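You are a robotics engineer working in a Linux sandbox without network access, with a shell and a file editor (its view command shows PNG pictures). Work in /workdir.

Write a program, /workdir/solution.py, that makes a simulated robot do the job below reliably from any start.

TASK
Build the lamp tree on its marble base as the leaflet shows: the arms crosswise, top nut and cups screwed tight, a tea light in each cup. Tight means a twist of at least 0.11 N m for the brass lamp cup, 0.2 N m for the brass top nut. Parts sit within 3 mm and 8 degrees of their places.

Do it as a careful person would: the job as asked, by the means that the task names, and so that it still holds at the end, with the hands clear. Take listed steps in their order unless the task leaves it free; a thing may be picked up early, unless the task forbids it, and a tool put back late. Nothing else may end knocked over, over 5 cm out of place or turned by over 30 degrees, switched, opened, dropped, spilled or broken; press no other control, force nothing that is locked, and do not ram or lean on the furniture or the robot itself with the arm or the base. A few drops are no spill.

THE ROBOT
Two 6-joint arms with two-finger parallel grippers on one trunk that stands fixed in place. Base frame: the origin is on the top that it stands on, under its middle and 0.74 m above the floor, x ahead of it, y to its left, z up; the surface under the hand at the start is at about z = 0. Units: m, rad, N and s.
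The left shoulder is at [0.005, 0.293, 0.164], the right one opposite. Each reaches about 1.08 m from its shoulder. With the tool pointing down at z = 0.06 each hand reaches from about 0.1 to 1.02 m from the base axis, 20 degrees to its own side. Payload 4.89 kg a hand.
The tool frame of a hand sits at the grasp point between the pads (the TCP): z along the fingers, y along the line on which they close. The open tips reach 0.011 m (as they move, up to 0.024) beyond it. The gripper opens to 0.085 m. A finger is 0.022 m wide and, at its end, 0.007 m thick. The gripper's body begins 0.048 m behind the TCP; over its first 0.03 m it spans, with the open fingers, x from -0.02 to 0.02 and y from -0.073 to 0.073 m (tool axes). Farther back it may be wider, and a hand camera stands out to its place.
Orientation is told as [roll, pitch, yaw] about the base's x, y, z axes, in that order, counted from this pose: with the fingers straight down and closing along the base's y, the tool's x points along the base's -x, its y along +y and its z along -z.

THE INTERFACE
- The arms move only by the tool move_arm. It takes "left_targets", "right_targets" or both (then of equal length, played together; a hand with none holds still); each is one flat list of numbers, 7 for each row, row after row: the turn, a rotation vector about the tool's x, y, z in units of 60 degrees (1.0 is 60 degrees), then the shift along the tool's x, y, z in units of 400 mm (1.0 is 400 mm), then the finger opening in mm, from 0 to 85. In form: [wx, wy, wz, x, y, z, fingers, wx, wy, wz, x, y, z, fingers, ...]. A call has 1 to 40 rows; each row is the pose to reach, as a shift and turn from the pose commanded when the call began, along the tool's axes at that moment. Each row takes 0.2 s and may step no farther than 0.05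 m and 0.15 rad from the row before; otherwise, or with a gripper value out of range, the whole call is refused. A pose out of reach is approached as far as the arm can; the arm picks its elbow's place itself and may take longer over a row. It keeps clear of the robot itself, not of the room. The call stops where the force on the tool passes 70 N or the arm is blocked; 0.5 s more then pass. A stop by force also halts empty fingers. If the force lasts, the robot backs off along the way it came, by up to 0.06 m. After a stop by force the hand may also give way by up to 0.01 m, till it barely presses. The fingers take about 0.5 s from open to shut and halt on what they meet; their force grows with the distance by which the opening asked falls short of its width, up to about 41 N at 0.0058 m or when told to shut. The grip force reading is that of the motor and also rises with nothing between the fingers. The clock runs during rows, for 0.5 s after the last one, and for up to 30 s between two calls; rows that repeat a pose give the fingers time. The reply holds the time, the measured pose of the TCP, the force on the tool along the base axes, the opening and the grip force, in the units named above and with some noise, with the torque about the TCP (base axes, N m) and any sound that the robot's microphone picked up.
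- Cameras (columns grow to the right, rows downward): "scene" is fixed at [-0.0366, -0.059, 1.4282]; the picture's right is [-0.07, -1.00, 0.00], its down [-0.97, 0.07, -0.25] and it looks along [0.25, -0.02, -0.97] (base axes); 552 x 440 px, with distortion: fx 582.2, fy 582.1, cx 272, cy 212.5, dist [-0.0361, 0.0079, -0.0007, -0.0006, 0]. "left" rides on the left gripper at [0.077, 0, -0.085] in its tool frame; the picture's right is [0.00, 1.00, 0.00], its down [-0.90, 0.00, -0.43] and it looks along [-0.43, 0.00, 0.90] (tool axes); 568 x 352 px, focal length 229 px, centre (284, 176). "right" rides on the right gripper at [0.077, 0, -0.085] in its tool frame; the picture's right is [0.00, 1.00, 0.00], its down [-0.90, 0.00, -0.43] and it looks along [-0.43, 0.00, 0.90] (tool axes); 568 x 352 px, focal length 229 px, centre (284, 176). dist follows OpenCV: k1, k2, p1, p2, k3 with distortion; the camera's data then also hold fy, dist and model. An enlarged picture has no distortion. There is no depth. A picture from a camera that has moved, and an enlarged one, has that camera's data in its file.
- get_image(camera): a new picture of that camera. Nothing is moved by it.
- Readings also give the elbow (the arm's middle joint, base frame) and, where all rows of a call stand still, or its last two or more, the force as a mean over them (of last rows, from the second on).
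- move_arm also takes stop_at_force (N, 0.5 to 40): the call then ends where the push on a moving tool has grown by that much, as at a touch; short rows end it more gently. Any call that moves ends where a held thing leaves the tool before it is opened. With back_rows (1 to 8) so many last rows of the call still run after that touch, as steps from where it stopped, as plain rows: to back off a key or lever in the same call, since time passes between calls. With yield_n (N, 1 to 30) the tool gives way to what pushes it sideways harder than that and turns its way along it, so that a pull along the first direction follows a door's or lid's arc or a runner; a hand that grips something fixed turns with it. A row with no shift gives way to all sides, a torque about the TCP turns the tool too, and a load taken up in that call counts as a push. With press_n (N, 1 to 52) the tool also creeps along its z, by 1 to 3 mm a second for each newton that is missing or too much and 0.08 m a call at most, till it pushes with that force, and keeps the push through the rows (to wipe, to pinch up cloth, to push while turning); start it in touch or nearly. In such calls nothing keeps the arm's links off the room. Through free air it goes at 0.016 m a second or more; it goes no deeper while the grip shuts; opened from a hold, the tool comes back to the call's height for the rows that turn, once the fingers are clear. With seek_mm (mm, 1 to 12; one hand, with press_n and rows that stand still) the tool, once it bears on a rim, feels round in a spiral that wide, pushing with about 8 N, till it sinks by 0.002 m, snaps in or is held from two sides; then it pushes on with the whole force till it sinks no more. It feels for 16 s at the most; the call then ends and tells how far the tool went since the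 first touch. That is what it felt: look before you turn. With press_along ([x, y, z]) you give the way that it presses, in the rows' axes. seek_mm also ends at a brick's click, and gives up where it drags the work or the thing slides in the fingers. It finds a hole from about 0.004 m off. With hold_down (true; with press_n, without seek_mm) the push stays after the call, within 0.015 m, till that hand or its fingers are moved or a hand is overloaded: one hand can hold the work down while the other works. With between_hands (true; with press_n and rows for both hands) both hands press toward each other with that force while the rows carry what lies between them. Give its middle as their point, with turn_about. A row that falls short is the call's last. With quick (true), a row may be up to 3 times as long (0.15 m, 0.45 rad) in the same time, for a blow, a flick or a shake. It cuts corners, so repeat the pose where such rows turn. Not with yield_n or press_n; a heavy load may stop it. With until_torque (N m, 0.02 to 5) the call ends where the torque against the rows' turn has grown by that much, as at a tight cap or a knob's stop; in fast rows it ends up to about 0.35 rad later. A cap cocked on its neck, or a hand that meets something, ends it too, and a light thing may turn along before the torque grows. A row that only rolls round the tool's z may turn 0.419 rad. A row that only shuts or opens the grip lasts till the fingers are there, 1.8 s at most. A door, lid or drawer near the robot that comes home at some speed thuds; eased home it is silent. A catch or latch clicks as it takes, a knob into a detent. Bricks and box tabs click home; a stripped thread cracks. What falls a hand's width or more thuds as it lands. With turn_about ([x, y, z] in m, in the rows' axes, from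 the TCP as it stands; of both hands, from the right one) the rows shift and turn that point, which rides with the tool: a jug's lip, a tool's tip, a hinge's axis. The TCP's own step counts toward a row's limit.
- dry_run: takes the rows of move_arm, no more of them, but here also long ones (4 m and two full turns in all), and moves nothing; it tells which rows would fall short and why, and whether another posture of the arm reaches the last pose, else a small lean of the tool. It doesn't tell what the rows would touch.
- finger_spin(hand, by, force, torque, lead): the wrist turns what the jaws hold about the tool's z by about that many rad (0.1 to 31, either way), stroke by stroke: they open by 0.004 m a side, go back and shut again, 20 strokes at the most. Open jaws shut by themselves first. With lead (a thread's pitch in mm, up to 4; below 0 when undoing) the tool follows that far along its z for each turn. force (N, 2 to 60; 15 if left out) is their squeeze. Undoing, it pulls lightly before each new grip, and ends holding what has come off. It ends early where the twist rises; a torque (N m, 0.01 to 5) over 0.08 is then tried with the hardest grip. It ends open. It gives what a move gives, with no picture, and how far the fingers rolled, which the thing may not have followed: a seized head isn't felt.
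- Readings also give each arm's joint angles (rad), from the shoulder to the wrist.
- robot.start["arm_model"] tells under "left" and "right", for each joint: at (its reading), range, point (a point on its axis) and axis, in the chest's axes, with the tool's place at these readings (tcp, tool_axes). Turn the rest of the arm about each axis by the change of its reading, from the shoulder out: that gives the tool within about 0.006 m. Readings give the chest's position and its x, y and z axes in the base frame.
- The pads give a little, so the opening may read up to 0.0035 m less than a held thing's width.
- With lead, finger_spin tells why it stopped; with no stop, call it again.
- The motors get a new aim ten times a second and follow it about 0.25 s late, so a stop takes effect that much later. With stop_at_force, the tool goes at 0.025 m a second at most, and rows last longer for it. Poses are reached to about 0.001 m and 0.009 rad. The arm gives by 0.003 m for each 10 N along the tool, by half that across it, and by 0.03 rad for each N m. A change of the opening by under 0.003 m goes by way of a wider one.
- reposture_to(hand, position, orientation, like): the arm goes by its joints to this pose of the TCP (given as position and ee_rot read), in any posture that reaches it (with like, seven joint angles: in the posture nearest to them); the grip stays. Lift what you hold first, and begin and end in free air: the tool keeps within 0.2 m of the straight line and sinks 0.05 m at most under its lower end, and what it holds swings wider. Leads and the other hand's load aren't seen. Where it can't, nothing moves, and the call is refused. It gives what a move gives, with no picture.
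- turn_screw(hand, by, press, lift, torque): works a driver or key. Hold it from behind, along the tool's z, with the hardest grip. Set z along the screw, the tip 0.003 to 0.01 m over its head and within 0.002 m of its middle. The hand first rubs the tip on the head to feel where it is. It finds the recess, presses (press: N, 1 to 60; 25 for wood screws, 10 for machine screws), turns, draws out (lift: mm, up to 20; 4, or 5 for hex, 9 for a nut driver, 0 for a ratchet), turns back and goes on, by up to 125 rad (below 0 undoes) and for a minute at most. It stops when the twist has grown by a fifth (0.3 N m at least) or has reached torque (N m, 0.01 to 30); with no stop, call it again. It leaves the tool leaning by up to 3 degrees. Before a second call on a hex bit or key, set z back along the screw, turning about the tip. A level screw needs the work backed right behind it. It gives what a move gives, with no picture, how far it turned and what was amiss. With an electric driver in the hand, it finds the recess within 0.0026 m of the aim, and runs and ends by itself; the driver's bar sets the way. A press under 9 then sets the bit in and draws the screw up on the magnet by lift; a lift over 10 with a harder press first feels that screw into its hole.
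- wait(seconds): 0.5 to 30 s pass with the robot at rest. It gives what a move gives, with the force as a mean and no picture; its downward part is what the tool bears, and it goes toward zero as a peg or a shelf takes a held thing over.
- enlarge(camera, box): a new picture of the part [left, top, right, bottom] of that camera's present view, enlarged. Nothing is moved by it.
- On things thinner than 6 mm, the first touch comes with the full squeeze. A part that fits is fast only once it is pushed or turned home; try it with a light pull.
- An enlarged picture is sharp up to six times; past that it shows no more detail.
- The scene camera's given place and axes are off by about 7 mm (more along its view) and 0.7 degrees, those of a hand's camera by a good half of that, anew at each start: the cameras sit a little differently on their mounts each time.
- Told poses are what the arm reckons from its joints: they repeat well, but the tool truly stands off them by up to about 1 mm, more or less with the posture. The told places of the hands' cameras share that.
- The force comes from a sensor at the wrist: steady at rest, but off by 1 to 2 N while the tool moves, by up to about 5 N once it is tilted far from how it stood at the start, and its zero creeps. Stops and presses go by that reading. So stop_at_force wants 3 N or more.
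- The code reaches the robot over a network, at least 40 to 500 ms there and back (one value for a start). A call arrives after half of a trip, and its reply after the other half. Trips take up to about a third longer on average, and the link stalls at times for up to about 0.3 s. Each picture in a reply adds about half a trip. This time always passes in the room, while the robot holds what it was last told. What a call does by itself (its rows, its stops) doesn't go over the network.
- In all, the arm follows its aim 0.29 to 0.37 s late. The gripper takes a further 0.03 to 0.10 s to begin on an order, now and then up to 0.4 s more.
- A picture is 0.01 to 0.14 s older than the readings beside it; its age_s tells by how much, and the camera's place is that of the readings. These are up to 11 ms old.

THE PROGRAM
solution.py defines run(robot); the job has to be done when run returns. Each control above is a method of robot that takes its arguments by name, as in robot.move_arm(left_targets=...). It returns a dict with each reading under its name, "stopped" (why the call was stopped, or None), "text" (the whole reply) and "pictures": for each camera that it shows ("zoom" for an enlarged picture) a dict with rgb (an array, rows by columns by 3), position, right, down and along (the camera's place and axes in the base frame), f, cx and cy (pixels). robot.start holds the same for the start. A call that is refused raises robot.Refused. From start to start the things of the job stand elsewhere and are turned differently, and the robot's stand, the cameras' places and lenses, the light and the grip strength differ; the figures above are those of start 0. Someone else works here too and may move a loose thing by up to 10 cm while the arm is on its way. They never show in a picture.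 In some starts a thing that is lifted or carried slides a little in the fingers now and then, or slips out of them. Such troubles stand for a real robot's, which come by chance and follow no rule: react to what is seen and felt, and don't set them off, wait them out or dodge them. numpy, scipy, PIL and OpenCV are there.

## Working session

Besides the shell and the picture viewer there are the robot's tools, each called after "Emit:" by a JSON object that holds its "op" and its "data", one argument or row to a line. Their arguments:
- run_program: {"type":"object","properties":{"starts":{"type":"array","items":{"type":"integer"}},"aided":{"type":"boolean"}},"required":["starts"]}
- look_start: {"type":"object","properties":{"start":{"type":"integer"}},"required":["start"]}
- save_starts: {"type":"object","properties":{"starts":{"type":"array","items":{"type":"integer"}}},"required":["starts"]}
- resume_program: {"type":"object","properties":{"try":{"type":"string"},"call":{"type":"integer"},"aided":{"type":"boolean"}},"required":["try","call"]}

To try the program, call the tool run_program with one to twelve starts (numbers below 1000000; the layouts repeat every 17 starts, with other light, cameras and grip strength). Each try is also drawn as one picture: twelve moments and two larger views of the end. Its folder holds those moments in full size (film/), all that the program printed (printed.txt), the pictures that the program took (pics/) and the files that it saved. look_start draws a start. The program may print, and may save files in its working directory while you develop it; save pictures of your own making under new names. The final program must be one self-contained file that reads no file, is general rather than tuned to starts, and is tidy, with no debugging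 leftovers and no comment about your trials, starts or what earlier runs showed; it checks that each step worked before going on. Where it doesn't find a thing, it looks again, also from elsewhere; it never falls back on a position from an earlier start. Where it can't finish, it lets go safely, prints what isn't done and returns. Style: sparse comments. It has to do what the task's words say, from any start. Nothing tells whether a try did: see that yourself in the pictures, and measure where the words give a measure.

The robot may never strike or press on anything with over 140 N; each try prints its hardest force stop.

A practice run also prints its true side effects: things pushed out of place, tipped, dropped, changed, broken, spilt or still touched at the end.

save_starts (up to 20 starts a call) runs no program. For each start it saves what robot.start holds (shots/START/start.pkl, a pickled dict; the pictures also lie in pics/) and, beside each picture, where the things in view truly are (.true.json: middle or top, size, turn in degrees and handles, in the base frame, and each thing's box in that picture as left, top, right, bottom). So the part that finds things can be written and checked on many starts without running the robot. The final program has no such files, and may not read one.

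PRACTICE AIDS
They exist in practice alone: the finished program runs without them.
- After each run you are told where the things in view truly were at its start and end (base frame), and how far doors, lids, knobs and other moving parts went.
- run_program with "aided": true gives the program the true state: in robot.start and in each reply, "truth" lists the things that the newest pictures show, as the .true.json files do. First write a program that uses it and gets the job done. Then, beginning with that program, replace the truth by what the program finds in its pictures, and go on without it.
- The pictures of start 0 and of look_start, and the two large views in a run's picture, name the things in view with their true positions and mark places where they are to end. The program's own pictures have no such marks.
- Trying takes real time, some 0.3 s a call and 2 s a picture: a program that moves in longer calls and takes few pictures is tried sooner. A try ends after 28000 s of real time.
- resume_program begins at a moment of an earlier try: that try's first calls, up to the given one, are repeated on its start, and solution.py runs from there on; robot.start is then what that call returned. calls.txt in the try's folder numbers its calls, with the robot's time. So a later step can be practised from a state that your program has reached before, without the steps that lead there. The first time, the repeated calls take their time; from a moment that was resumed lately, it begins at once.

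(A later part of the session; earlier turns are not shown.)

```bash
cd /workdir && ls src dev && wc -l src/* && cat src/a_head.py src/b_body.py src/c_parts.py
```

```text
dev:
dbg.py
e1.py
e2.py
e3.py
e4.py
e5.py
e6.py
e7.py
e8.py
ed.py
feas.py
load.py
mk.sh
r1.py
r2.py
r3.py
shape.py
sheet.py
t1.py
t10.py
t11.py
t2.py
t3.py
t4.py
t5.py
t6.py
t7.py
t8.py
t9.py
vis.py
xh.py
xlib.py

src:
a_head.py
b_body.py
c_parts.py
d_plan.py
e_sight.py
f_find.py
g_rig.py
h_table.py
i_scene.py
j_hold.py
k_move.py
l_handle.py
m_build.py
   52 src/a_head.py
   96 src/b_body.py
  159 src/c_parts.py
  127 src/d_plan.py
  255 src/e_sight.py
   94 src/f_find.py
  175 src/g_rig.py
   71 src/h_table.py
   85 src/i_scene.py
   77 src/j_hold.py
  139 src/k_move.py
  151 src/l_handle.py
  187 src/m_build.py
 1668 total
"""Builds the lamp tree: red bead, long arm, green bead, short arm, top nut, four cups, four tea lights."""
from collections import namedtuple
from functools import cached_property
from itertools import product

import cv2
import numpy as np
from scipy import ndimage
from scipy.spatial.transform import Rotation

UP = np.array([0.0, 0.0, 1.0])
DOWNWARD = np.diag([-1.0, 1.0, -1.0])
MIRROR = np.array([1.0, -1.0, 1.0])


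class Trouble(Exception):
    """A step did not work out."""


def turn(vector):
    return Rotation.from_rotvec(vector).as_matrix()


def turn_vector(matrix):
    return Rotation.from_matrix(matrix).as_rotvec()


def about_z(angle):
    return turn(np.multiply.outer(angle, UP))


def wrap(angle, period=2 * np.pi):
    return (angle + period / 2) % period - period / 2


def unit(v):
    return v / np.maximum(np.linalg.norm(v, axis=-1, keepdims=True), 1e-12)


def heading(frame):
    return np.arctan2(frame[1, 0], frame[0, 0])


def tool_frame(yaw, tilt):
    """A negative tilt leans the hand away from its camera, which brings the camera over the fingers."""
    return about_z(yaw) @ turn(np.multiply.outer(tilt, [0.0, -1.0, 0.0])) @ DOWNWARD


def yaw_and_tilt(frame):
    yaw = np.arctan2(-frame[0, 1], frame[1, 1])
    ahead = frame[:2, 2] @ [np.cos(yaw), np.sin(yaw)]
    return yaw, np.arctan2(ahead, -frame[2, 2])


# ---------------------------------------------------------------- the robot's body

SHOULDER_OUT, FOREARM_OUT, WRIST_OUT = 0.138, 0.007, 0.134
UPPER_ARM, FOREARM, WRIST_LINK, TOOL_LENGTH = 0.425, 0.392, 0.1, 0.242
MAST = np.array([[0, 0, 0.02, 0.055], [0, 0, 0.06, 0.05], [0.025, 0, 0.1, 0.045], [-0.04, 0, 0.1, 0.045],
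                 [-0.09, 0, 0.1, 0.045]] + [[-0.28 * h, 0, 0.11 + h, 0.03] for h in np.arange(0.03, 1.0, 0.035)])


def fingertip(opening):
    """How far the fingertips reach beyond the TCP."""
    return np.sqrt(0.057 ** 2 - (opening / 2 - 0.0055) ** 2) - 0.0323


def hand_balls(opening):
    """Balls (x, y, z, radius) in the tool frame that cover the gripper and its camera."""
    tip, half = fingertip(opening), opening / 2
    balls = [[0, 0, -0.135, 0.043], [0, 0, -0.1, 0.043], [-0.032, 0, -0.088, 0.022],
             [0.052, 0, -0.103, 0.012], [0.083, 0, -0.098, 0.024], [0, 0, -0.068, 0.023]]
    for s in (-1, 1):
        balls += [[0, s * 0.028, -0.07, 0.024], [0, s * 0.054, -0.066, 0.022],
                  [0, s * (half / 2 + 0.037), tip / 2 - 0.056, 0.018],
                  [0, s * (half + 0.004), tip - 0.05, 0.015], [0, s * (half + 0.02), tip - 0.052, 0.015]]
        balls += [[x, s * (half + 0.004 + 0.1 * back), tip - back, 0.006 + 0.05 * back]
                  for x in (-0.006, 0.006) for back in (0.006, 0.018, 0.03)]
    return np.array(balls)


class Arm:
    """Kinematics of one arm, elbow up and wrist outward; the left arm mirrors the right."""

    def __init__(self, name, start):
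        model = start["arm_model"][name]
        self.name = name
        self.flip = MIRROR if name == "left" else np.ones(3)
        self.shoulder = (np.array(model["point"][0]) + [0, 0, start["chest position"][2]]) * self.flip
        self.limits = np.delete(np.array(model["range"]), 2, axis=0)

    def solve(self, place, frame):
        """Joint angles for tool poses; NaN where a pose is out of reach or near a limit."""
        frame = frame * self.flip[:, None] * self.flip
        x, z = frame[..., 0], frame[..., 2]
        wrist = place * self.flip - TOOL_LENGTH * z - self.shoulder
        with np.errstate(invalid="ignore"):
            reach = np.sqrt(wrist[..., 0] ** 2 + wrist[..., 1] ** 2 - WRIST_OUT ** 2)
            pan = np.arctan2(wrist[..., 1], wrist[..., 0]) - np.arctan2(WRIST_OUT, reach)
            ahead, inward = self._plane(pan)
            bend = np.arccos(np.sum(z * inward, -1))
            pitch = np.arctan2(-np.sum(z * ahead, -1), -z[..., 2])
            link = np.cos(pitch)[..., None] * ahead - np.sin(pitch)[..., None] * UP
            a, b = reach - WRIST_LINK * np.cos(pitch), wrist[..., 2] + WRIST_LINK * np.sin(pitch)
            elbow = np.arccos((a * a + b * b - UPPER_ARM ** 2 - FOREARM ** 2) / (2 * UPPER_ARM * FOREARM))
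            lift = np.arctan2(a, b) - np.arctan2(FOREARM * np.sin(elbow), UPPER_ARM + FOREARM * np.cos(elbow))
            roll = np.arctan2(-np.sum(x * np.cross(z, link), -1), -np.sum(x * link, -1))
            q = np.stack([pan, lift, elbow, lift + elbow - pitch, bend, roll], -1)
            good = ((q > self.limits[:, 0] + 0.06) & (q < self.limits[:, 1] - 0.06)).all(-1)
            good &= (reach > 0.08) & (elbow > 0.25) & (np.sin(bend) > 0.35)
        return np.where(good[..., None], q, np.nan)

    @staticmethod
    def _plane(pan):
        c, s, zero = np.cos(pan), np.sin(pan), np.zeros_like(pan)
        return np.stack([c, s, zero], -1), np.stack([-s, c, zero], -1)

    def link_balls(self, q):
        """Centres (poses, balls, 3) and radii of balls that cover the links, from the foot to the wrist."""
        ahead, inward = self._plane(q[:, 0])

        def slanted(angle):
            return np.sin(angle)[:, None] * ahead + np.cos(angle)[:, None] * UP

        upper, fore = slanted(q[:, 1]), slanted(q[:, 1] + q[:, 2])
        pitch = q[:, 1] + q[:, 2] - q[:, 3]
        link = slanted(pitch + np.pi / 2)
        tool = np.cos(q[:, 4:5]) * inward - np.sin(q[:, 4:5]) * slanted(pitch)
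        shoulder = self.shoulder + 0 * ahead
        elbow = shoulder + UPPER_ARM * upper
        knuckle = elbow + FOREARM * fore
        wrist = knuckle + WRIST_OUT * inward
        balls = [(shoulder + h * UP, r) for h, r in ((-0.15, 0.078), (-0.1, 0.066), (-0.05, 0.064), (0.01, 0.068))]
        balls += [(shoulder + d * inward, r) for d, r in ((0.06, 0.063), (0.11, 0.064), (0.15, 0.07))]
        balls += [(shoulder + SHOULDER_OUT * inward + d * upper, 0.056) for d in np.linspace(0.07, 0.355, 7)]
        balls += [(elbow + d * inward, r) for d, r in ((0.15, 0.07), (0.09, 0.064), (0.03, 0.063))]
        balls += [(elbow + FOREARM_OUT * inward + d * fore, r)
                  for d, r in zip(np.linspace(0.04, 0.35, 9), [0.054, 0.048] + [0.043] * 7)]
        balls += [(knuckle + d * inward, r) for d, r in ((-0.015, 0.05), (0.04, 0.043), (0.085, 0.043))]
        balls += [(wrist + d * link, r) for d, r in ((-0.017, 0.048), (0.025, 0.043), (0.06, 0.043))]
        balls += [(wrist + WRIST_LINK * link + d * tool, r) for d, r in ((-0.017, 0.048), (0.03, 0.043), (0.07, 0.043))]
        return np.stack([c for c, _ in balls], 1) * self.flip, np.array([r for _, r in balls])

    def balls(self, place, frame, opening, q=None):
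        """Balls (x, y, z, radius) in the base frame that cover the whole arm."""
        centres, radii = self.link_balls((self.solve(place, frame) if q is None else q)[None])
        tool = hand_balls(opening)
        return np.vstack([np.c_[centres[0], radii], np.c_[place + tool[:, :3] @ frame.T, tool[:, 3]]])


# ---------------------------------------------------------------- shapes (origin at the middle of the foot)

class Solid:
    """A profile of (distance from the axis, height), swept round a circle or, with half sizes, round a rectangle.

    A hollow one hides nothing; one without spacing shows no edges.
    """

    GRID = 0.0001

    def __init__(self, profile, half=None, at=(0, 0, 0), hollow=False, spacing=0.0013):
        self.profile = profile = np.array(profile, float) / 1000
        self.half, self.at, self.hollow = half and np.array(half) / 1000, np.array(at) / 1000, hollow
        if half:
            signs = np.array([[1, 1], [-1, 1], [-1, -1], [1, -1]])
            flat = signs * (self.half + profile[:, :1, None])
        else:
            angles = np.arange(48) * np.pi / 24
            flat = profile[:, :1, None] * np.c_[np.cos(angles), np.sin(angles)]
        self.rings = self.at + np.dstack([flat, np.broadcast_to(profile[:, 1:], flat.shape[:2])])
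        self._list_edges(spacing)
        self.low = profile.min(0) - 3 * self.GRID
        cells = np.round((profile - self.low) / self.GRID).astype(np.int32)
        section = cv2.fillPoly(np.zeros(cells.max(0)[::-1] + 4, np.uint8), [cells], 1)
        self.section = cv2.erode(section, np.ones((5, 5)), borderValue=0).astype(bool)

    def _list_edges(self, spacing):
        corner = self.rings
        beside = np.roll(corner, -1, 1)
        normal = unit(np.cross(beside[1:] - corner[:-1], corner[1:] - beside[:-1]))
        below, above = np.concatenate([normal[-1:], normal]), np.concatenate([normal, normal[:1]])
        groups = [(corner[1:-1], beside[1:-1], below[1:-1], above[1:-1]), (corner[:-1], corner[1:], np.roll(normal, 1, 1), normal)]
        first, last, one, other = (np.concatenate([group[i].reshape(-1, 3) for group in groups]) for i in range(4))
        ends = np.cumsum(np.linalg.norm(last - first, axis=1))
        marks = np.arange(spacing / 2, ends[-1], spacing) if spacing else np.zeros(0)
        edge = np.searchsorted(ends, marks)
        self.points = last[edge] - (ends[edge] - marks)[:, None] * unit(last - first)[edge]
        self.tangents, self.faces = unit(last - first)[edge], np.stack([one[edge], other[edge]])
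        self.crease = (self.faces[0] * self.faces[1]).sum(1) < np.cos(0.6)

    def edges(self, eye):
        """Points and directions of the creases and outlines that face the eye."""
        facing = (self.faces * (eye - self.points)).sum(2) > 0
        shown = (facing[0] != facing[1]) | (facing[0] & self.crease)
        return self.points[shown], self.tangents[shown]

    def blocks(self, starts, rays):
        """Which of the rays run through the solid."""
        with np.errstate(divide="ignore", invalid="ignore"):
            bounds = (np.array([self.rings.min((0, 1)), self.rings.max((0, 1))])[:, None] - starts) / rays
        enters, leaves = np.maximum(bounds.min(0).max(1), 0.0006), bounds.max(0).min(1)
        crossing = (enters < leaves) & (not self.hollow)
        steps = enters[crossing, None] + (leaves - enters)[crossing, None] * np.linspace(0, 1, 40)
        crossing[crossing] = self.contains(starts[crossing, None] + steps[..., None] * rays[crossing, None]).any(1)
        return crossing

    def contains(self, points):
        x, y, z = np.moveaxis(points - self.at, -1, 0)
        out = np.hypot(x, y) if self.half is None else np.maximum(abs(x) - self.half[0], abs(y) - self.half[1])
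        rows, columns = self.section.shape
        row = np.clip((z - self.low[1]) / self.GRID + 0.5, 0, rows - 1).astype(int)
        return self.section[row, np.clip((out - self.low[0]) / self.GRID + 0.5, 6 * (self.low[0] < 0), columns - 1).astype(int)]


def block(half, height, spacing):
    """A box; sizes in mm. Rounded edges show a little below the true top."""
    return Solid([(-min(half), 0), (0, 0), (0, height), (-min(half), height)], half, spacing=spacing)


def bead(girth, height, neck=12.0, collar=3.5, band=2.0, proud=0.15):
    """A barrel with a collar at each end and a band round its middle; sizes in mm."""
    middle, sag = height / 2, girth - proud - neck
    arc = ((middle - collar) ** 2 + sag ** 2) / (2 * sag)
    belly = [(neck + sag - arc + np.sqrt(arc ** 2 - (z - middle) ** 2), z) for z in np.linspace(collar, middle - band, 6)]
    lower = [(8.8, middle), (8.85, 1.05), (9.9, 0), (13.5, 0), (13.5, collar), *belly, (girth, middle - band)]
    return [Solid(lower + [(r, height - z) for r, z in lower[::-1]])]


def bar(half_length):
    stud = [(0, 15), (2.85, 15), (2.93, 22.2), (2.1, 23.1), (0, 23.1)]
    hole = Solid([(0.3, 14.9), (0, 14.9), (0, 14.85)], (6, 6), hollow=True)
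    return [block((half_length + 0.1, 15.1), 14.2, 0.003), hole] + [
        Solid(stud, at=(side * (half_length - 16), 0, 0), spacing=0.0008) for side in (-1, 1)]


SHAPES = {
    "base": [block((65.1, 65.1), 30.5, 0.005),
             Solid([(-5.9, 32), (0, 32), (0, 154.2), (-1.6, 156.2), (-5.9, 156.2)], (5.92, 5.92), spacing=0.0017),
             Solid([(0, 156.2), (3.9, 156.2), (3.9, 166.8), (3, 168.2), (0, 168.2)], spacing=0.001)],
    "red bead": bead(20.95, 40),
    "green bead": bead(17.9, 55),
    "long arm": bar(116),
    "short arm": bar(84),
    "top nut": [Solid([(0, 0), (13.45, 0), (13.5, 13.8), (6, 19), (8.9, 21.4), (10.15, 24), (10.4, 26.5), (9.9, 29.3), (8.4, 32),
                       (6, 34.1), (2.9, 35.5), (1.25, 45.6), (0, 46)])],
    "cup": [Solid([(0, 0), (12, 0), (12, 10), (22.3, 11), (22.55, 23), (20.75, 23), (20.4, 13), (0, 13)])],
    "tea light": [Solid([(0, 0), (19, 0), (19.05, 17.9), (0, 17.9)], spacing=None)] + [
        Solid([(rim, 17.85), (rim, 17.9), (0, 17.9)], hollow=True) for rim in (18.25, 19.05)],
}

HEIGHT = {kind: max(solid.rings[..., 2].max() for solid in solids) for kind, solids in SHAPES.items()}
WIDTH = {kind: 2 * solids[0].rings[..., 1].max() for kind, solids in SHAPES.items()}
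BAR_REACH = {"long arm": 0.116, "short arm": 0.084}
SLAB_HALF, SLAB_TOP, POST_HALF, POST_TOP, TIP_TOP = 0.065, 0.032, 0.006, 0.156, 0.168
BAR_HALF, BAR_TOP, STUD_INSET, CUP_FLOOR = 0.015, 0.015, 0.016, 0.013


def prism(middle, half=(0, 0), yaw=0.0, radius=0.0, low=0.0, high=0.0, slope=0.0):
    """An upright obstacle with rounded corners; with a slope it rises as a wedge along its x."""
    return [middle[0], middle[1], yaw, half[0], half[1], radius, low, high, slope]


class Part:
    def __init__(self, kind, place, frame=np.eye(3)):
        self.kind, self.place, self.frame = kind, np.array(place, float), np.array(frame, float)

    @property
    def upright(self):
        return self.frame[2, 2] > 0.95

    def copy(self):
        return Part(self.kind, self.place, self.frame)

    def at(self, points):
        return self.place + np.asarray(points, float) @ self.frame.T

    def surroundings(self, margin):
        points = self.at(np.vstack([solid.rings.reshape(-1, 3) for solid in SHAPES[self.kind]]))
        return points[:, None] + margin * np.array([[1, 0, 0], [0, 1, 0], [-1, 0, 0], [0, -1, 0]])

    def balls(self):
        """Balls (x, y, z, radius) in the part's own frame that cover it."""
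        if self.kind in BAR_REACH:
            end = BAR_REACH[self.kind] - 0.009
            return np.array([[x, y, 0.009, 0.012] for x in np.linspace(-end, end, 15) for y in (-0.006, 0.006)])
        radius, height = WIDTH[self.kind] / 2, HEIGHT[self.kind]
        if height > 1.2 * radius:
            return np.array([[0, 0, z, radius] for z in (0.75 * radius, height - 0.75 * radius)])
        ring = np.arange(8) * np.pi / 4
        return np.array([[(radius - 0.01) * np.cos(a), (radius - 0.01) * np.sin(a), height / 2, 0.012] for a in ring])

    def prisms(self):
        z, yaw = self.place[2], heading(self.frame)
        if self.kind == "base":
            return [prism(self.place, (SLAB_HALF, SLAB_HALF), yaw, high=z + SLAB_TOP),
                    prism(self.place, (POST_HALF, POST_HALF), yaw, high=z + TIP_TOP)]
        corners = self.at(np.vstack([solid.rings.reshape(-1, 3) for solid in SHAPES[self.kind][:1]]))
        low, high = corners[:, 2].min(), corners[:, 2].max()
        if self.kind in BAR_REACH:
            studs = [prism(self.stud(side), radius=0.003, low=high, high=high + 0.009) for side in (-1, 1)]
            return [prism(self.place, (BAR_REACH[self.kind], BAR_HALF), yaw, low=low, high=high + 0.001)] + studs
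        middle = self.at([0, 0, HEIGHT[self.kind] / 2])
        radius = np.linalg.norm((corners - middle)[:, :2], axis=1).max()
        return [prism(middle, radius=radius, low=low, high=high)]

    def stud(self, side):
        return self.at([side * (BAR_REACH[self.kind] - STUD_INSET), 0, BAR_TOP])
```

```bash
cd /workdir && cat src/d_plan.py src/g_rig.py src/h_table.py
```

```text
# ---------------------------------------------------------------- clearance and routes
# A pose is (x, y, z, yaw, tilt).

def gap_to_prisms(points, prisms):
    x, y, yaw, half_x, half_y, radius, low, high, slope = prisms.T.astype(np.float32)
    dx, dy, z = points[..., 0:1] - x, points[..., 1:2] - y, points[..., 2:3]
    u, v = dx * np.cos(yaw) + dy * np.sin(yaw), dy * np.cos(yaw) - dx * np.sin(yaw)
    flat = np.hypot(np.maximum(abs(u) - half_x, 0), np.maximum(abs(v) - half_y, 0)) - radius
    gap = np.hypot(np.maximum(flat, 0), np.maximum(np.maximum(low - z, z - high), 0))
    over_wedge = np.where(slope > 0, (z - slope * (u + half_x)) / np.hypot(1, slope), 0)
    return np.maximum(gap, over_wedge).min(-1)


def gap_to_balls(points, centres, radii):
    centres = centres.astype(np.float32)
    squares = (points ** 2).sum(-1)[..., None] + (centres ** 2).sum(-1)[..., None, :]
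    squares -= 2 * points @ np.swapaxes(centres, -1, -2)
    return (np.sqrt(np.maximum(squares, 0)) - radii.astype(np.float32)).min(-1)


def between(a, b, step=0.015, angle=0.06):
    """Evenly spaced poses after a, up to and including b."""
    a, b = np.asarray(a, float), np.asarray(b, float)
    count = np.ceil(max(np.linalg.norm(b[:3] - a[:3]) / step, np.linalg.norm(b[3:] - a[3:]) / angle, 1))
    return a + np.outer(np.arange(1, count + 1) / count, b - a)


class Space:
    """What one arm, with given balls at its tool, has to keep clear of."""

    LINK_MARGIN = 0.01

    def __init__(self, arm, tool_balls, prisms, balls, bounds):
        self.arm, self.tool_balls, self.balls, self.bounds = arm, tool_balls, balls, bounds
        self.prisms = np.array(prisms or [prism((9, 9))])

    def slack(self, poses):
        """The least clearance of each pose; -1 where it is out of reach."""
        poses = np.atleast_2d(poses)
        if len(poses) > 300:
            return np.concatenate([self.slack(poses[i:i + 300]) for i in range(0, len(poses), 300)])
        frames = tool_frame(poses[:, 3], poses[:, 4])
        q = self.arm.solve(poses[:, :3], frames)
        reached = ~np.isnan(q[:, 0])
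        result = np.full(len(poses), -1.0)
        if not reached.any():
            return result
        links, link_radii = self.arm.link_balls(q[reached])
        tool = poses[reached, None, :3] + self.tool_balls[:, :3] @ np.swapaxes(frames[reached], 1, 2)
        foot, trunk, wrist = 4, 17, 29
        points = np.concatenate([links[:, foot:], tool], 1).astype(np.float32)
        radii = np.concatenate([link_radii[foot:] + self.LINK_MARGIN, self.tool_balls[:, 3]])
        gap = np.minimum(gap_to_prisms(points, self.prisms), gap_to_balls(points, self.balls[:, :3], self.balls[:, 3]))
        right, left, back = self.bounds
        gap = np.minimum.reduce([gap, points[..., 1] - right, left - points[..., 1], back - points[..., 0]])
        gap = np.minimum(gap, points[..., 2] + np.where(radii < 0.013, 0.015, 0))
        outer = slice(wrist - foot, None)
        gap[:, outer] = np.minimum(gap[:, outer], gap_to_balls(points[:, outer], links[:, :trunk], link_radii[:trunk]))
        hand = slice(len(link_radii) - foot, None)
        gap[:, hand] = np.minimum(gap[:, hand], gap_to_balls(points[:, hand], links[:, :wrist], link_radii[:wrist]))
        result[reached] = (gap - radii).min(1)
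        return result

    def route(self, start, goal, wanted=0.018):
        """Corner poses of a clear way from start to goal, or None."""
        start, goal = np.array(start, float), np.array(goal, float)
        first, last = self.slack([start, goal])
        if last < min(0, first) - 0.002 or last == -1:
            return None
        short = wrap(goal[3] - start[3])
        goals = [np.r_[goal[:3], start[3] + way, goal[4]] for way in (short, short - np.copysign(2 * np.pi, short))]
        rolls = [self.arm.solve(p[:3], tool_frame(*p[3:]))[5] for p in (start, goal)]
        way = -(rolls[1] - rolls[0]) * self.arm.flip[1]
        goal = min(goals, key=lambda g: abs(g[3] - start[3] - way))

        def clear(a, b):
            poses = between(a, b)
            need = np.minimum.reduce([np.full(len(poses), wanted)] + [
                slack - 0.002 + 0.12 * np.linalg.norm(poses[:, :3] - end[:3], axis=1)
                for slack, end in ((first, start), (last, goal))])
            return bool((self.slack(poses) >= np.maximum(need, -0.5)).all())

        def lifted(pose, z):
            return np.r_[pose[:2], max(pose[2], z), pose[3:]]

        for z in (0, 0.1, 0.15, 0.2, 0.25, 0.3, 0.36):
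            corners = [start, lifted(start, z), lifted(goal, z), goal]
            if all(clear(a, b) for a, b in zip(corners, corners[1:])):
                return shorten(corners, clear)
        corners = search_route(start, goal, clear)
        return shorten(corners, clear) if corners else None


def shorten(corners, clear):
    kept, i = [], 0
    while i < len(corners) - 1:
        i = next(j for j in range(len(corners) - 1, i, -1) if j == i + 1 or clear(corners[i], corners[j]))
        kept.append(corners[i])
    return kept


def search_route(start, goal, clear):
    """Grows a random tree from either end until the two meet."""
    random = np.random.default_rng(0)
    scale = np.array([1, 1, 1, 0.12, 0.25])
    low = np.minimum(start, goal) - [0.15, 0.15, 0, 0.7, 0.3]
    high = np.maximum(start, goal) + [0.15, 0.15, 0.2, 0.7, 0.3]
    trees = [[[start]], [[goal]]]

    def nearest(tree, pose):
        return min(tree, key=lambda branch: np.linalg.norm((branch[-1] - pose) * scale))

    for attempt in range(1500):
        grown, other = trees[attempt % 2], trees[1 - attempt % 2]
        aim = random.uniform(low, high)
        branch = nearest(grown, aim)
        step = aim - branch[-1]
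        tip = branch[-1] + step * min(1, 0.1 / np.linalg.norm(step * scale))
        if clear(branch[-1], tip):
            grown.append(branch + [tip])
            meeting = nearest(other, tip)
            if clear(tip, meeting[-1]):
                corners = grown[-1] + meeting[::-1]
                return corners[::-1] if attempt % 2 else corners
    return None


# ---------------------------------------------------------------- moving, feeling and looking

HANDS = ("left", "right")
OTHER_HAND = {"left": "right", "right": "left"}
WIDE_OPEN = 0.085
STILL = (np.zeros(3), np.zeros(3))


class Load:
    """A held part, with its pose in the tool frame."""

    def __init__(self, part, hold, tool):
        self.kind, self.hold = part.kind, hold
        self.note(part, tool)

    def note(self, part, tool):
        self.inside = Part(self.kind, tool[1].T @ (part.place - tool[0]), tool[1].T @ part.frame)

    def part(self, tool):
        return Part(self.kind, tool[0] + tool[1] @ self.inside.place, tool[1] @ self.inside.frame)

    def tool_for(self, place, yaw):
        """The tool's place and frame that stand the part upright there."""
        frame = about_z(yaw) @ self.inside.frame.T
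        return place - frame @ self.inside.place, frame

    def balls(self):
        balls = self.inside.balls()
        return np.c_[self.inside.at(balls[:, :3]), balls[:, 3]]


class Hand:
    """One hand's controls in terms of poses."""

    def __init__(self, rig, name):
        self.rig, self.name, self.arm = rig, name, Arm(name, rig.reading)
        self.camera = Camera(rig.reading["pictures"][name], self.tool)
        self.asked, self.load = WIDE_OPEN, None

    @property
    def other(self):
        return self.rig.hands[OTHER_HAND[self.name]]

    def read(self, what):
        return np.array(self.rig.reading[f"{self.name}_{what}"])

    @property
    def tool(self):
        return self.read("position"), Rotation.from_euler("xyz", self.read("ee_rot")).as_matrix() @ DOWNWARD

    @property
    def pose(self):
        place, frame = self.tool
        return np.r_[place, yaw_and_tilt(frame)]

    @property
    def width(self):
        return float(self.read("grip_width"))

    @property
    def rolled(self):
        """The wrist's roll, counted clockwise."""
        return self.read("joint angles")[6] * self.arm.flip[1]

    def grips(self, kind):
        return -0.004 < self.width - WIDTH[kind] < 0.002

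    def balls(self):
        return self.arm.balls(*self.tool, self.width, np.delete(self.read("joint angles"), 2))

    def send(self, steps, **options):
        """Plays rows of (turn, shift) in the tool's axes; tells why they stopped, or None."""
        rows = [[*np.divide(spin, np.pi / 3), *np.divide(shift, 0.4), 1000 * self.asked] for spin, shift in steps]
        stopped = self.rig.move({self.name + "_targets": np.ravel(rows).tolist(), **options})
        if self.load and not self.grips(self.load.kind):
            raise Trouble(f"the {self.load.kind} slipped out of the fingers")
        return stopped

    def go(self, goal, swing):
        """Moves straight to a pose, swinging the yaw about that far."""
        for _ in range(8):
            now, (place, frame) = self.pose, self.tool
            swing += wrap(goal[3] - now[3] - swing)
            poses = between(now, np.r_[goal[:3], now[3] + swing, goal[4]], 0.04, 0.12)
            if self.send([(turn_vector(frame.T @ tool_frame(*p[3:])), frame.T @ (p[:3] - place)) for p in poses[:22]]):
                raise Trouble(f"the {self.name} arm was stopped on its way")
            swing -= poses[:22][-1, 3] - now[3]
            miss = self.pose - goal
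            if len(poses) <= 22 and np.linalg.norm(miss[:3]) < 0.004 and np.abs(wrap(miss[3:])).max() < 0.03:
                return
        raise Trouble(f"the {self.name} arm did not get to its place")

    def shift(self, offset, spin=(0, 0, 0), step=0.02, **options):
        """Shifts and turns the tool, both given in the base frame."""
        frame = self.tool[1]
        count = int(np.clip(np.ceil(max(np.linalg.norm(offset) / step, np.linalg.norm(spin) / 0.12)), 1, 40))
        return self.send([(s * frame.T @ spin, s * frame.T @ offset) for s in np.arange(1, count + 1) / count], **options)

    def align(self, place, frame):
        """A short, exact move."""
        for _ in range(3):
            self.rig.settle()
            now, facing = self.tool
            spin = turn_vector(frame @ facing.T)
            if np.linalg.norm(place - now) < 0.0002 and np.linalg.norm(spin) < 0.004:
                return
            if self.shift(place - now, spin):
                raise Trouble(f"the {self.name} arm was stopped on its way")

    def twist(self, angle, axis, lead=0.0, step=0.14, **options):
        """Turns the tool clockwise round an upright axis, sinking by lead for each turn."""
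        place, frame = self.tool
        angles = np.linspace(0, angle, int(np.clip(np.ceil(abs(angle) / step), 1, 40)) + 1)[1:]
        shifts = [axis + about_z(-a) @ (place - axis) - lead * a / (2 * np.pi) * UP - place for a in angles]
        return self.send([(-a * frame[2], frame.T @ shift) for a, shift in zip(angles, shifts)], **options)

    def roll(self, angle):
        angles = np.linspace(0, angle, int(abs(angle) / 0.4) + 2)[1:]
        if self.send([(a * UP, np.zeros(3)) for a in angles]):
            raise Trouble(f"the {self.name} arm was stopped on its way")

    def grip(self, opening):
        if opening != self.asked:
            self.asked = opening
            self.send([STILL])

    def force(self):
        self.rig.settle()
        return self.read("ft_force")

    def torque(self):
        """The torque against a clockwise turn."""
        self.rig.settle()
        return self.read("ft_torque")[2]

    def view(self, pose):
        tool = pose[:3], tool_frame(*pose[3:])
        balls = np.vstack([self.arm.balls(*tool, self.width), self.other.balls(), MAST])
        return View(self.camera, tool, balls, [self.load.part(tool)] if self.load else [])

    def picture(self, points=None):
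        """A picture; with points, enlarged to hold them."""
        self.rig.settle()
        if points is None:
            data = self.rig.robot.get_image(camera=self.name)["pictures"][self.name]
        else:
            view = View(self.camera, self.tool, MAST, [])
            pixels = np.clip(view.project(np.reshape(points, (-1, 3))), 0, view.size)
            half = view.size / 2 * np.clip(((np.ptp(pixels, axis=0) + 6) / view.size).max(), 1 / 6, 1)
            middle = np.clip((pixels.min(0) + pixels.max(0)) / 2, half, view.size - half)
            box = np.round(np.r_[middle - half, middle + half]).astype(int).tolist()
            data = self.rig.robot.enlarge(camera=self.name, box=box)["pictures"]["zoom"]
        balls = np.vstack([self.balls(), self.other.balls(), MAST])
        return Picture(data, self.camera, self.tool[0], balls, [self.load.part(self.tool)] if self.load else [])


class Rig:
    """The robot with its newest readings."""

    def __init__(self, robot):
        self.robot, self.reading, self.settled = robot, robot.start, True
        self.hands = {name: Hand(self, name) for name in HANDS}

    def move(self, arguments):
        try:
            self.reading, self.settled = self.robot.move_arm(**arguments), False
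        except self.robot.Refused as refusal:
            raise Trouble(f"a move was refused ({refusal})") from refusal
        return self.reading["stopped"]

    def settle(self):
        if not self.settled:
            self.reading, self.settled = self.robot.wait(seconds=0.5), True


# ---------------------------------------------------------------- the table and what else stands on it

class Table:
    """A map of where the cameras have seen bare felt, and the obstacles that follow from it."""

    CELL = 0.005
    XS, YS = np.arange(0.0, 1.0, CELL), np.arange(-1.1, 1.1, CELL)
    POINTS = np.dstack(np.broadcast_arrays(XS[:, None], YS, 0.0))

    def __init__(self, arms):
        self.clear()
        feet = [(arm.shoulder * arm.flip)[:2] for arm in arms]
        self.explained = np.any([np.linalg.norm(self.POINTS[..., :2] - foot, axis=2) < 0.1 for foot in feet + [(0, 0)]], 0)
        self.least = min(y for _, y in feet) - 0.115, max(y for _, y in feet) + 0.115, 0.55
        self.bounds, self.prisms = self.least, []

    def clear(self):
        self.felt, self.covered = (np.zeros(self.POINTS.shape[:2], bool) for _ in range(2))

    def add(self, picture):
        pixels = np.round(picture.project(self.POINTS)).astype(int)
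        shown = ((pixels >= 0) & (pixels < picture.size)).all(2) & ((self.POINTS - picture.eye) @ picture.axes[:, 2] > 0.05)
        shown &= np.linalg.norm((self.POINTS - picture.eye)[..., :2], axis=2) < 2 * picture.eye[2]
        columns, rows = np.clip(pixels, 0, picture.size - 1).transpose(2, 0, 1)
        shown &= ~picture.hidden()[rows, columns]
        felt = ndimage.binary_opening(picture.colours == FELT, iterations=2)[rows, columns]
        self.felt |= shown & felt
        self.covered |= shown & ~felt

    def update(self, parts):
        for part in parts:
            self.explained |= gap_to_prisms(self.POINTS + (part.place[2] + 0.005) * UP, np.array(part.prisms()[:1])) < 0.015
        rows = self.felt[(self.XS > 0.2) & (self.XS < 0.5) & self.felt.any(1)]
        if not len(rows):
            return
        right, left = self.YS[rows.argmax(1)], self.YS[::-1][rows[:, ::-1].argmax(1)]
        far = np.where(self.felt.any(0), self.XS[::-1][self.felt[::-1].argmax(0)], 0)
        right, left, back = np.percentile(right, 35), np.percentile(left, 65), np.percentile(far[far > 0], 92)
        self.bounds = min(right, self.least[0]), max(left, self.least[1]), max(back, self.least[2])
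        within = (self.YS > right + 0.015) & (self.YS < left - 0.015)
        far = np.maximum(ndimage.median_filter(far, 5), 0.35)
        self.prisms = self._leaning(far, within & (far < self.bounds[2] - 0.04)) + self._lying(within & (self.XS[:, None] < far - 0.01))

    def _leaning(self, far, blocked):
        """Whatever ends the felt before the back wall is taken to slope up from there."""
        prisms, back = [], self.bounds[2]
        for (run,) in ndimage.find_objects(ndimage.label(blocked)[0]):
            first = run.start
            for last in range(run.start, run.stop):
                if last + 1 == run.stop or np.ptp(far[first:last + 2]) > 0.011:
                    front, low, high = far[first:last + 1].min(), self.YS[first], self.YS[last]
                    prisms.append(prism(((front + back) / 2, (low + high) / 2), ((back - front) / 2, (high - low + self.CELL) / 2),
                                        high=0.28, slope=1.45))
                    first = last + 1
        return prisms

    def _lying(self, area):
        mask = cv2.morphologyEx((area & self.covered & ~self.felt & ~self.explained).astype(np.uint8), cv2.MORPH_OPEN, np.ones((3, 3)))
        prisms = []
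        for outline in cv2.findContours(mask, cv2.RETR_EXTERNAL, cv2.CHAIN_APPROX_SIMPLE)[0]:
            middle, sides, angle = cv2.minAreaRect(self.POINTS[outline[:, 0, 1], outline[:, 0, 0], :2].astype(np.float32))
            prisms.append(prism(middle, np.divide(sides, 2), np.radians(angle), radius=self.CELL, high=0.035))
        return prisms

    def bare(self, places, radius):
        """Whether the felt was seen free this far round each place."""
        room = ndimage.distance_transform_edt(np.pad(self.felt, 1))[1:-1, 1:-1] * self.CELL
        cells = np.round((places[:, :2] - self.POINTS[0, 0, :2]) / self.CELL).astype(int)
        return room[tuple(np.clip(cells, 0, np.array(room.shape) - 1).T)] > radius
```

```bash
cd /workdir && cat src/i_scene.py src/j_hold.py src/k_move.py
```

```text
# ---------------------------------------------------------------- what is where

COUNT = {"red bead": 1, "long arm": 1, "green bead": 1, "short arm": 1, "top nut": 1, "cup": 4, "tea light": 4}
CONVINCING = 0.57


def match(picture, part, doubt, covers):
    """Fits a part that lies on its own; tells how well edges and colours then agree with it (0 to 1)."""
    support = fit([part], [picture], doubt, covers)
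    return (likeness(picture, part, picture.hidden(covers)) or 0) * np.sqrt(support)


class Scene:
    """The tree, base first, and the loose parts, as last seen."""

    def __init__(self, arms):
        self.table, self.tree, self.loose = Table(arms), [], []
        self.tree_lost, self.last_seen = True, {}

    def lying(self, kind):
        return [part for part in self.loose if part.kind == kind]

    def missing(self):
        present = [part.kind for part in self.tree + self.loose]
        return [kind for kind, count in COUNT.items() if present.count(kind) < count]

    def forget(self, part):
        self.loose.remove(part)
        self.last_seen[part.kind] = part.place

    def look(self, hand, for_loose=True):
        """Brings all that the hand's camera shows up to date; returns the picture."""
        picture = hand.picture()
        self.table.add(picture)
        if self.tree_lost or bare_share(picture, self.tree[0], picture.hidden(self.tree[1:])) > 0.04:
            self._find_tree(hand, picture)
        hidden = picture.hidden(self.tree)
        for part in [part for part in self.loose if bare_share(picture, part, hidden) > 0.45]:
            self.forget(part)
        for kind in self.missing() * for_loose:
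            self._find_loose(hand, picture, kind)
        self.table.update(self.tree + self.loose)
        return picture

    def _find_tree(self, hand, picture):
        self.tree_lost = True
        guess = slab_guess(picture, picture.hidden())
        if guess is None:
            return
        zoom, trials = hand.picture(guess.surroundings(0.03)), []
        for quarters in range(4 if len(self.tree) > 2 else 1):
            tree = [part.copy() for part in self.tree or [guess]]
            spin = wrap(heading(guess.frame) - heading(tree[0].frame), np.pi / 2) + quarters * np.pi / 2
            move_together(tree, guess.place - tree[0].place, spin * UP)
            support = fit(tree, [zoom], [0.014, 0.014, 0, 0, 0, 0.07])
            trials.append(((likeness(zoom, tree[0], zoom.hidden(tree[1:])) or 0) * np.sqrt(support) - 0.01 * abs(spin), tree))
        merit, tree = max(trials, key=lambda trial: trial[0])
        if merit > 0.4:
            self.tree, self.tree_lost = self.tree or tree, False
            for part, found in zip(self.tree, tree):
                part.place, part.frame = found.place, found.frame

    def _find_loose(self, hand, picture, kind):
        hidden, found = picture.hidden(self.tree + self.loose), []
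        room = COUNT[kind] - [part.kind for part in self.tree + self.loose + picture.held].count(kind)
        for part in guesses(picture, kind, hidden) if room else ():
            if not in_full_view(picture, part, hidden) or (likeness(picture, part, hidden) or 0) < 0.4:
                continue
            zoom = hand.picture(part.surroundings(0.02))
            found.append((match(zoom, part, [0.012, 0.012, 0.002, 0, 0, 0.06], self.tree + self.loose), part))
            part.place[2] = 0
        found.sort(key=lambda entry: -entry[0])
        self.loose += [part for merit, part in found[:room] if merit > CONVINCING]

    def refine(self, hand, part):
        """Measures a loose part from close by; forgets it if it isn't there."""
        others = [other for other in self.tree + self.loose if other is not part]
        zoom = hand.picture(part.surroundings(0.014))
        match(zoom, part, [0.008, 0.008, 0.004, 0, 0, 0.04], others)
        part.place = zoom.eye + (part.place - zoom.eye) * zoom.eye[2] / (zoom.eye[2] - part.place[2])
        if match(zoom, part, [0.001, 0.001, 0, 0, 0, 0.01], others) < CONVINCING:
            self.forget(part)
        return part in self.loose


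# ---------------------------------------------------------------- holds and seats

class Hold:
    """How the fingers take an upright part: they touch it at a height, at some depth behind their tips."""

    def __init__(self, kind, height, depth, tilt=0.0, along=0.0, aside=0.0):
        self.kind, self.tilt = kind, tilt
        self.touch = np.array([along, 0, height])
        self.foot = tool_frame(0.0, tilt) @ [aside, 0, fingertip(WIDTH[kind]) - depth] - self.touch

    def poses(self, place, yaws):
        """The hand's poses for the part with its foot at that place."""
        return np.c_[place - about_z(yaws) @ self.foot, yaws, np.full(len(yaws), self.tilt)]

    def pose(self, place, yaw):
        return self.poses(place, [yaw])[0]


# The beads and the long arm are held so that the post passes beside the hand.
FITTING_HOLD = {hold.kind: hold for hold in (
    Hold("red bead", 0.02, 0.0085, tilt=-0.95), Hold("green bead", 0.0275, 0.0135, tilt=-0.69),
    Hold("long arm", 0.009, 0.005, tilt=0.15, along=-0.044), Hold("short arm", 0.008, 0.0057),
    Hold("top nut", 0.008, 0.005), Hold("cup", 0.017, 0.009), Hold("tea light", 0.0145, 0.004))}


def shifting_holds(kind):
    """Holds that serve to bring a part to a better place, the most upright first."""
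    height = {"red bead": 0.02, "green bead": 0.0275, "cup": 0.017, "tea light": 0.012}.get(kind, 0.011)
    for tilt, along in product((0, -0.3, 0.3, -0.6, 0.6, -0.9, 0.9), (0, -0.045, 0.045) if kind in BAR_REACH else (0,)):
        depth = min(0.012, (height - 0.003 - 0.007 * abs(np.sin(tilt))) / np.cos(tilt))
        yield Hold(kind, height, depth, tilt, along, 0.004 * np.sign(tilt))


Thread = namedtuple("Thread", "pitch length torque")
THREAD = {"top nut": Thread(0.00125, 0.0075, 0.3), "cup": Thread(0.001, 0.0035, 0.17)}
ALL_YAWS = np.arange(-np.pi, np.pi, np.pi / 24)


class Seat:
    """Where a part belongs: on which guide (the post, a stud or a cup), and how deep below that guide's top."""

    def __init__(self, kind, guide, height, depth, along=0.0, yaws=None):
        self.kind, self.guide, self.height, self.depth, self.along, self.turns = kind, guide, height, depth, along, yaws
        self.part = None

    @property
    def place(self):
        return np.r_[self.guide.at([self.along, 0, 0])[:2], self.height]

    @property
    def entry(self):
        return self.place + self.depth * UP

    @property
    def yaws(self):
        return ALL_YAWS if self.turns is None else heading(self.guide.frame) + np.array(self.turns)

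    def ring(self, radius):
        """Points round the guide's top."""
        rim = about_z(np.arange(8) * np.pi / 4) @ [radius, 0, 0]
        return np.vstack([self.entry + rim + 0.001 * UP, self.entry + rim - 0.007 * UP])


def on_post(kind, base, quarter=0):
    height = {"red bead": 0.032, "long arm": 0.072, "green bead": 0.087, "short arm": 0.142, "top nut": 0.157}[kind]
    turns = np.pi / 2 * quarter + np.array([0, np.pi]) if kind in BAR_REACH else None
    return Seat(kind, base, height, TIP_TOP - height, yaws=turns)


def on_stud(arm, side):
    return Seat("cup", arm, arm.place[2] + BAR_TOP, HEIGHT[arm.kind] - BAR_TOP, side * (BAR_REACH[arm.kind] - STUD_INSET))


def in_cup(cup):
    return Seat("tea light", cup, cup.place[2] + CUP_FLOOR, HEIGHT["cup"] - CUP_FLOOR)


# ---------------------------------------------------------------- getting about and searching

CRUISE = 0.265


class Mover:
    """Moves one hand at a time while the other rests aloft."""

    def __init__(self, robot):
        self.rig = Rig(robot)
        self.hands = list(self.rig.hands.values())
        self.scene = Scene([hand.arm for hand in self.hands])
        self.rests = {hand: self.rest_pose(hand) for hand in self.hands}

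    def rest_pose(self, hand):
        table = self.scene.table
        poses = np.array([[0.33, -y * hand.arm.flip[1], 0.55, 0, 0] for y in np.arange(0.48, 0.2, -0.02)])
        slack = Space(hand.arm, hand_balls(WIDE_OPEN), table.prisms, MAST, table.bounds).slack(poses)
        return poses[np.argmax(np.minimum(slack, 0.025))]

    def space(self, hand, tool_balls, parts, other_balls=None):
        """The room among those parts; unless told otherwise, the other arm is taken to be at rest."""
        if other_balls is None:
            rest = self.rests[hand.other]
            other_balls = hand.other.arm.balls(rest[:3], tool_frame(*rest[3:]), WIDE_OPEN)
        table = self.scene.table
        prisms = table.prisms + [prism for part in parts for prism in part.prisms()]
        return Space(hand.arm, tool_balls, prisms, np.vstack([MAST, other_balls]), table.bounds)

    def present_space(self, hand, other_balls=None):
        tool_balls = np.vstack([hand_balls(hand.width)] + ([hand.load.balls()] if hand.load else []))
        return self.space(hand, tool_balls, self.scene.tree + self.scene.loose, other_balls)

    def raised(self, hand, pose):
        """The pose lifted toward the cruising height as far as there is room."""
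        poses = np.vstack([pose, between(pose, np.r_[pose[:2], max(pose[2], CRUISE), pose[3:]])])
        slack = self.present_space(hand).slack(poses)
        return poses[np.logical_and.accumulate(slack >= min(0.008, slack[0] - 0.002))][-1]

    def _move(self, hand, goal):
        """Long ways lead over the top of the tree, wherever it may stand by then."""
        far = np.linalg.norm(goal[:2] - hand.pose[:2]) > 0.13 or abs(wrap(goal[3] - hand.pose[3])) > 0.8
        for aim in [self.raised(hand, hand.pose), self.raised(hand, goal)] * int(far) + [goal]:
            last = hand.pose
            if np.abs(wrap(aim - last)).max() < 0.004:
                continue
            corners = self.present_space(hand, hand.other.balls()).route(last, aim)
            if corners is None:
                raise Trouble(f"the {hand.name} arm has no clear way")
            for corner in corners:
                hand.go(corner, corner[3] - last[3])
                last = corner

    def rest(self, hand):
        if np.linalg.norm(hand.pose[:3] - self.rests[hand][:3]) > 0.01:
            self._move(hand, self.rests[hand])

    def travel(self, hand, goal):
        self.rest(hand.other)
        self._move(hand, goal)

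    def viewpoint(self, hand, poses, points, covers=()):
        """Among the free poses, the first that shows the points about as well as any; or None."""
        best, most = None, 0.4
        for pose in poses[self.present_space(hand).slack(poses) > 0.01]:
            share = hand.view(pose).shows(points, covers).mean()
            if share > most + 0.1:
                best, most = pose, share
            if most > 0.9:
                break
        return best

    def search(self, found, near=None, views=12, for_loose=True):
        """Looks from one place after another, wherever most is still unseen, until found() holds."""
        if found():
            return True
        right, left, back = self.scene.table.bounds
        spots = np.array(list(product(np.arange(0.08, back, 0.04), np.arange(right + 0.02, left, 0.04), [0.02])))
        unseen = np.ones(len(spots)) if near is None else 0.05 + np.exp(-((spots - near) ** 2).sum(1) / 0.15 ** 2)
        poses = np.array(list(product((0.22, 0.33, 0.44), np.arange(right + 0.1, left - 0.1, 0.13), [0.38], (0, -1.7, 1.7), [-0.3])))
        options = []
        for hand in [hand for hand in self.hands if not hand.other.load]:
            for pose in poses[self.present_space(hand).slack(poses) > 0.02]:
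                view = hand.view(pose)
                options.append((hand, pose, view.shows(spots) & (np.linalg.norm((spots - view.eye)[:, :2], axis=1) < 0.3)))
        for _ in range(min(views, len(options))):
            gains = [(unseen @ shown) / (1 + np.linalg.norm(hand.pose[:3] - pose[:3])) for hand, pose, shown in options]
            hand, pose, shown = options.pop(int(np.argmax(gains)))
            self.travel(hand, pose)
            self.scene.look(hand, for_loose)
            unseen[shown] *= 0.2
            if found():
                return True
        return False

    def find_tree(self, for_loose=True):
        near = self.scene.tree[0].place if self.scene.tree else None
        if not self.search(lambda: not self.scene.tree_lost, near, for_loose=for_loose):
            raise Trouble("the marble base was not found")

    def overlook(self, hand, for_loose):
        self.travel(hand, np.array([0.33, -0.25 * hand.arm.flip[1], 0.42, 0, -0.3]))
        self.scene.look(hand, for_loose)

    def calibrate(self, hand):
        offsets = sorted(product(np.arange(-0.15, 0.16, 0.05), np.arange(-0.15, 0.16, 0.05), (0, 0.4, -0.4)),
                         key=lambda offset: np.hypot(*offset[:2]) + 0.1 * abs(offset[2]))
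        for attempt in range(4):
            self.find_tree(for_loose=False)
            base, pictures = self.scene.tree[0], []
            mount = hand.camera.place, hand.camera.axes
            for yaw in (-2, 0, 2):
                poses = np.array([[*base.place[:2] + (x, y), 0.27 + 0.02 * attempt, yaw + swing, 0] for x, y, swing in offsets])
                pose = self.viewpoint(hand, poses, base.at(SHAPES["base"][0].rings[2]) + 0.003 * UP)
                if pose is not None:
                    self.travel(hand, pose)
                    pictures.append(hand.picture(base.surroundings(0.02)))
            if pictures and calibrate(base, pictures) > 0.7:
                return
            hand.camera.place, hand.camera.axes = mount
            self.scene.tree_lost = True
        raise Trouble(f"the {hand.name} camera could not be calibrated")

    def survey(self):
        """Finds the base, calibrates both cameras on it, then maps the table and the parts."""
        first = max(self.hands, key=lambda hand: -hand.pose[1] * hand.arm.flip[1])
        for hand in (first.other, first):
            hand.grip(WIDE_OPEN)
            self.overlook(hand, for_loose=False)
        self.rests = {hand: self.rest_pose(hand) for hand in self.hands}
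        self.calibrate(first)
        self.calibrate(first.other)
        self.scene.table.clear()
        for hand in (first.other, first):
            self.overlook(hand, for_loose=True)
        self.search(lambda: not self.scene.missing(), views=6)
        self.rests = {hand: self.rest_pose(hand) for hand in self.hands}
```

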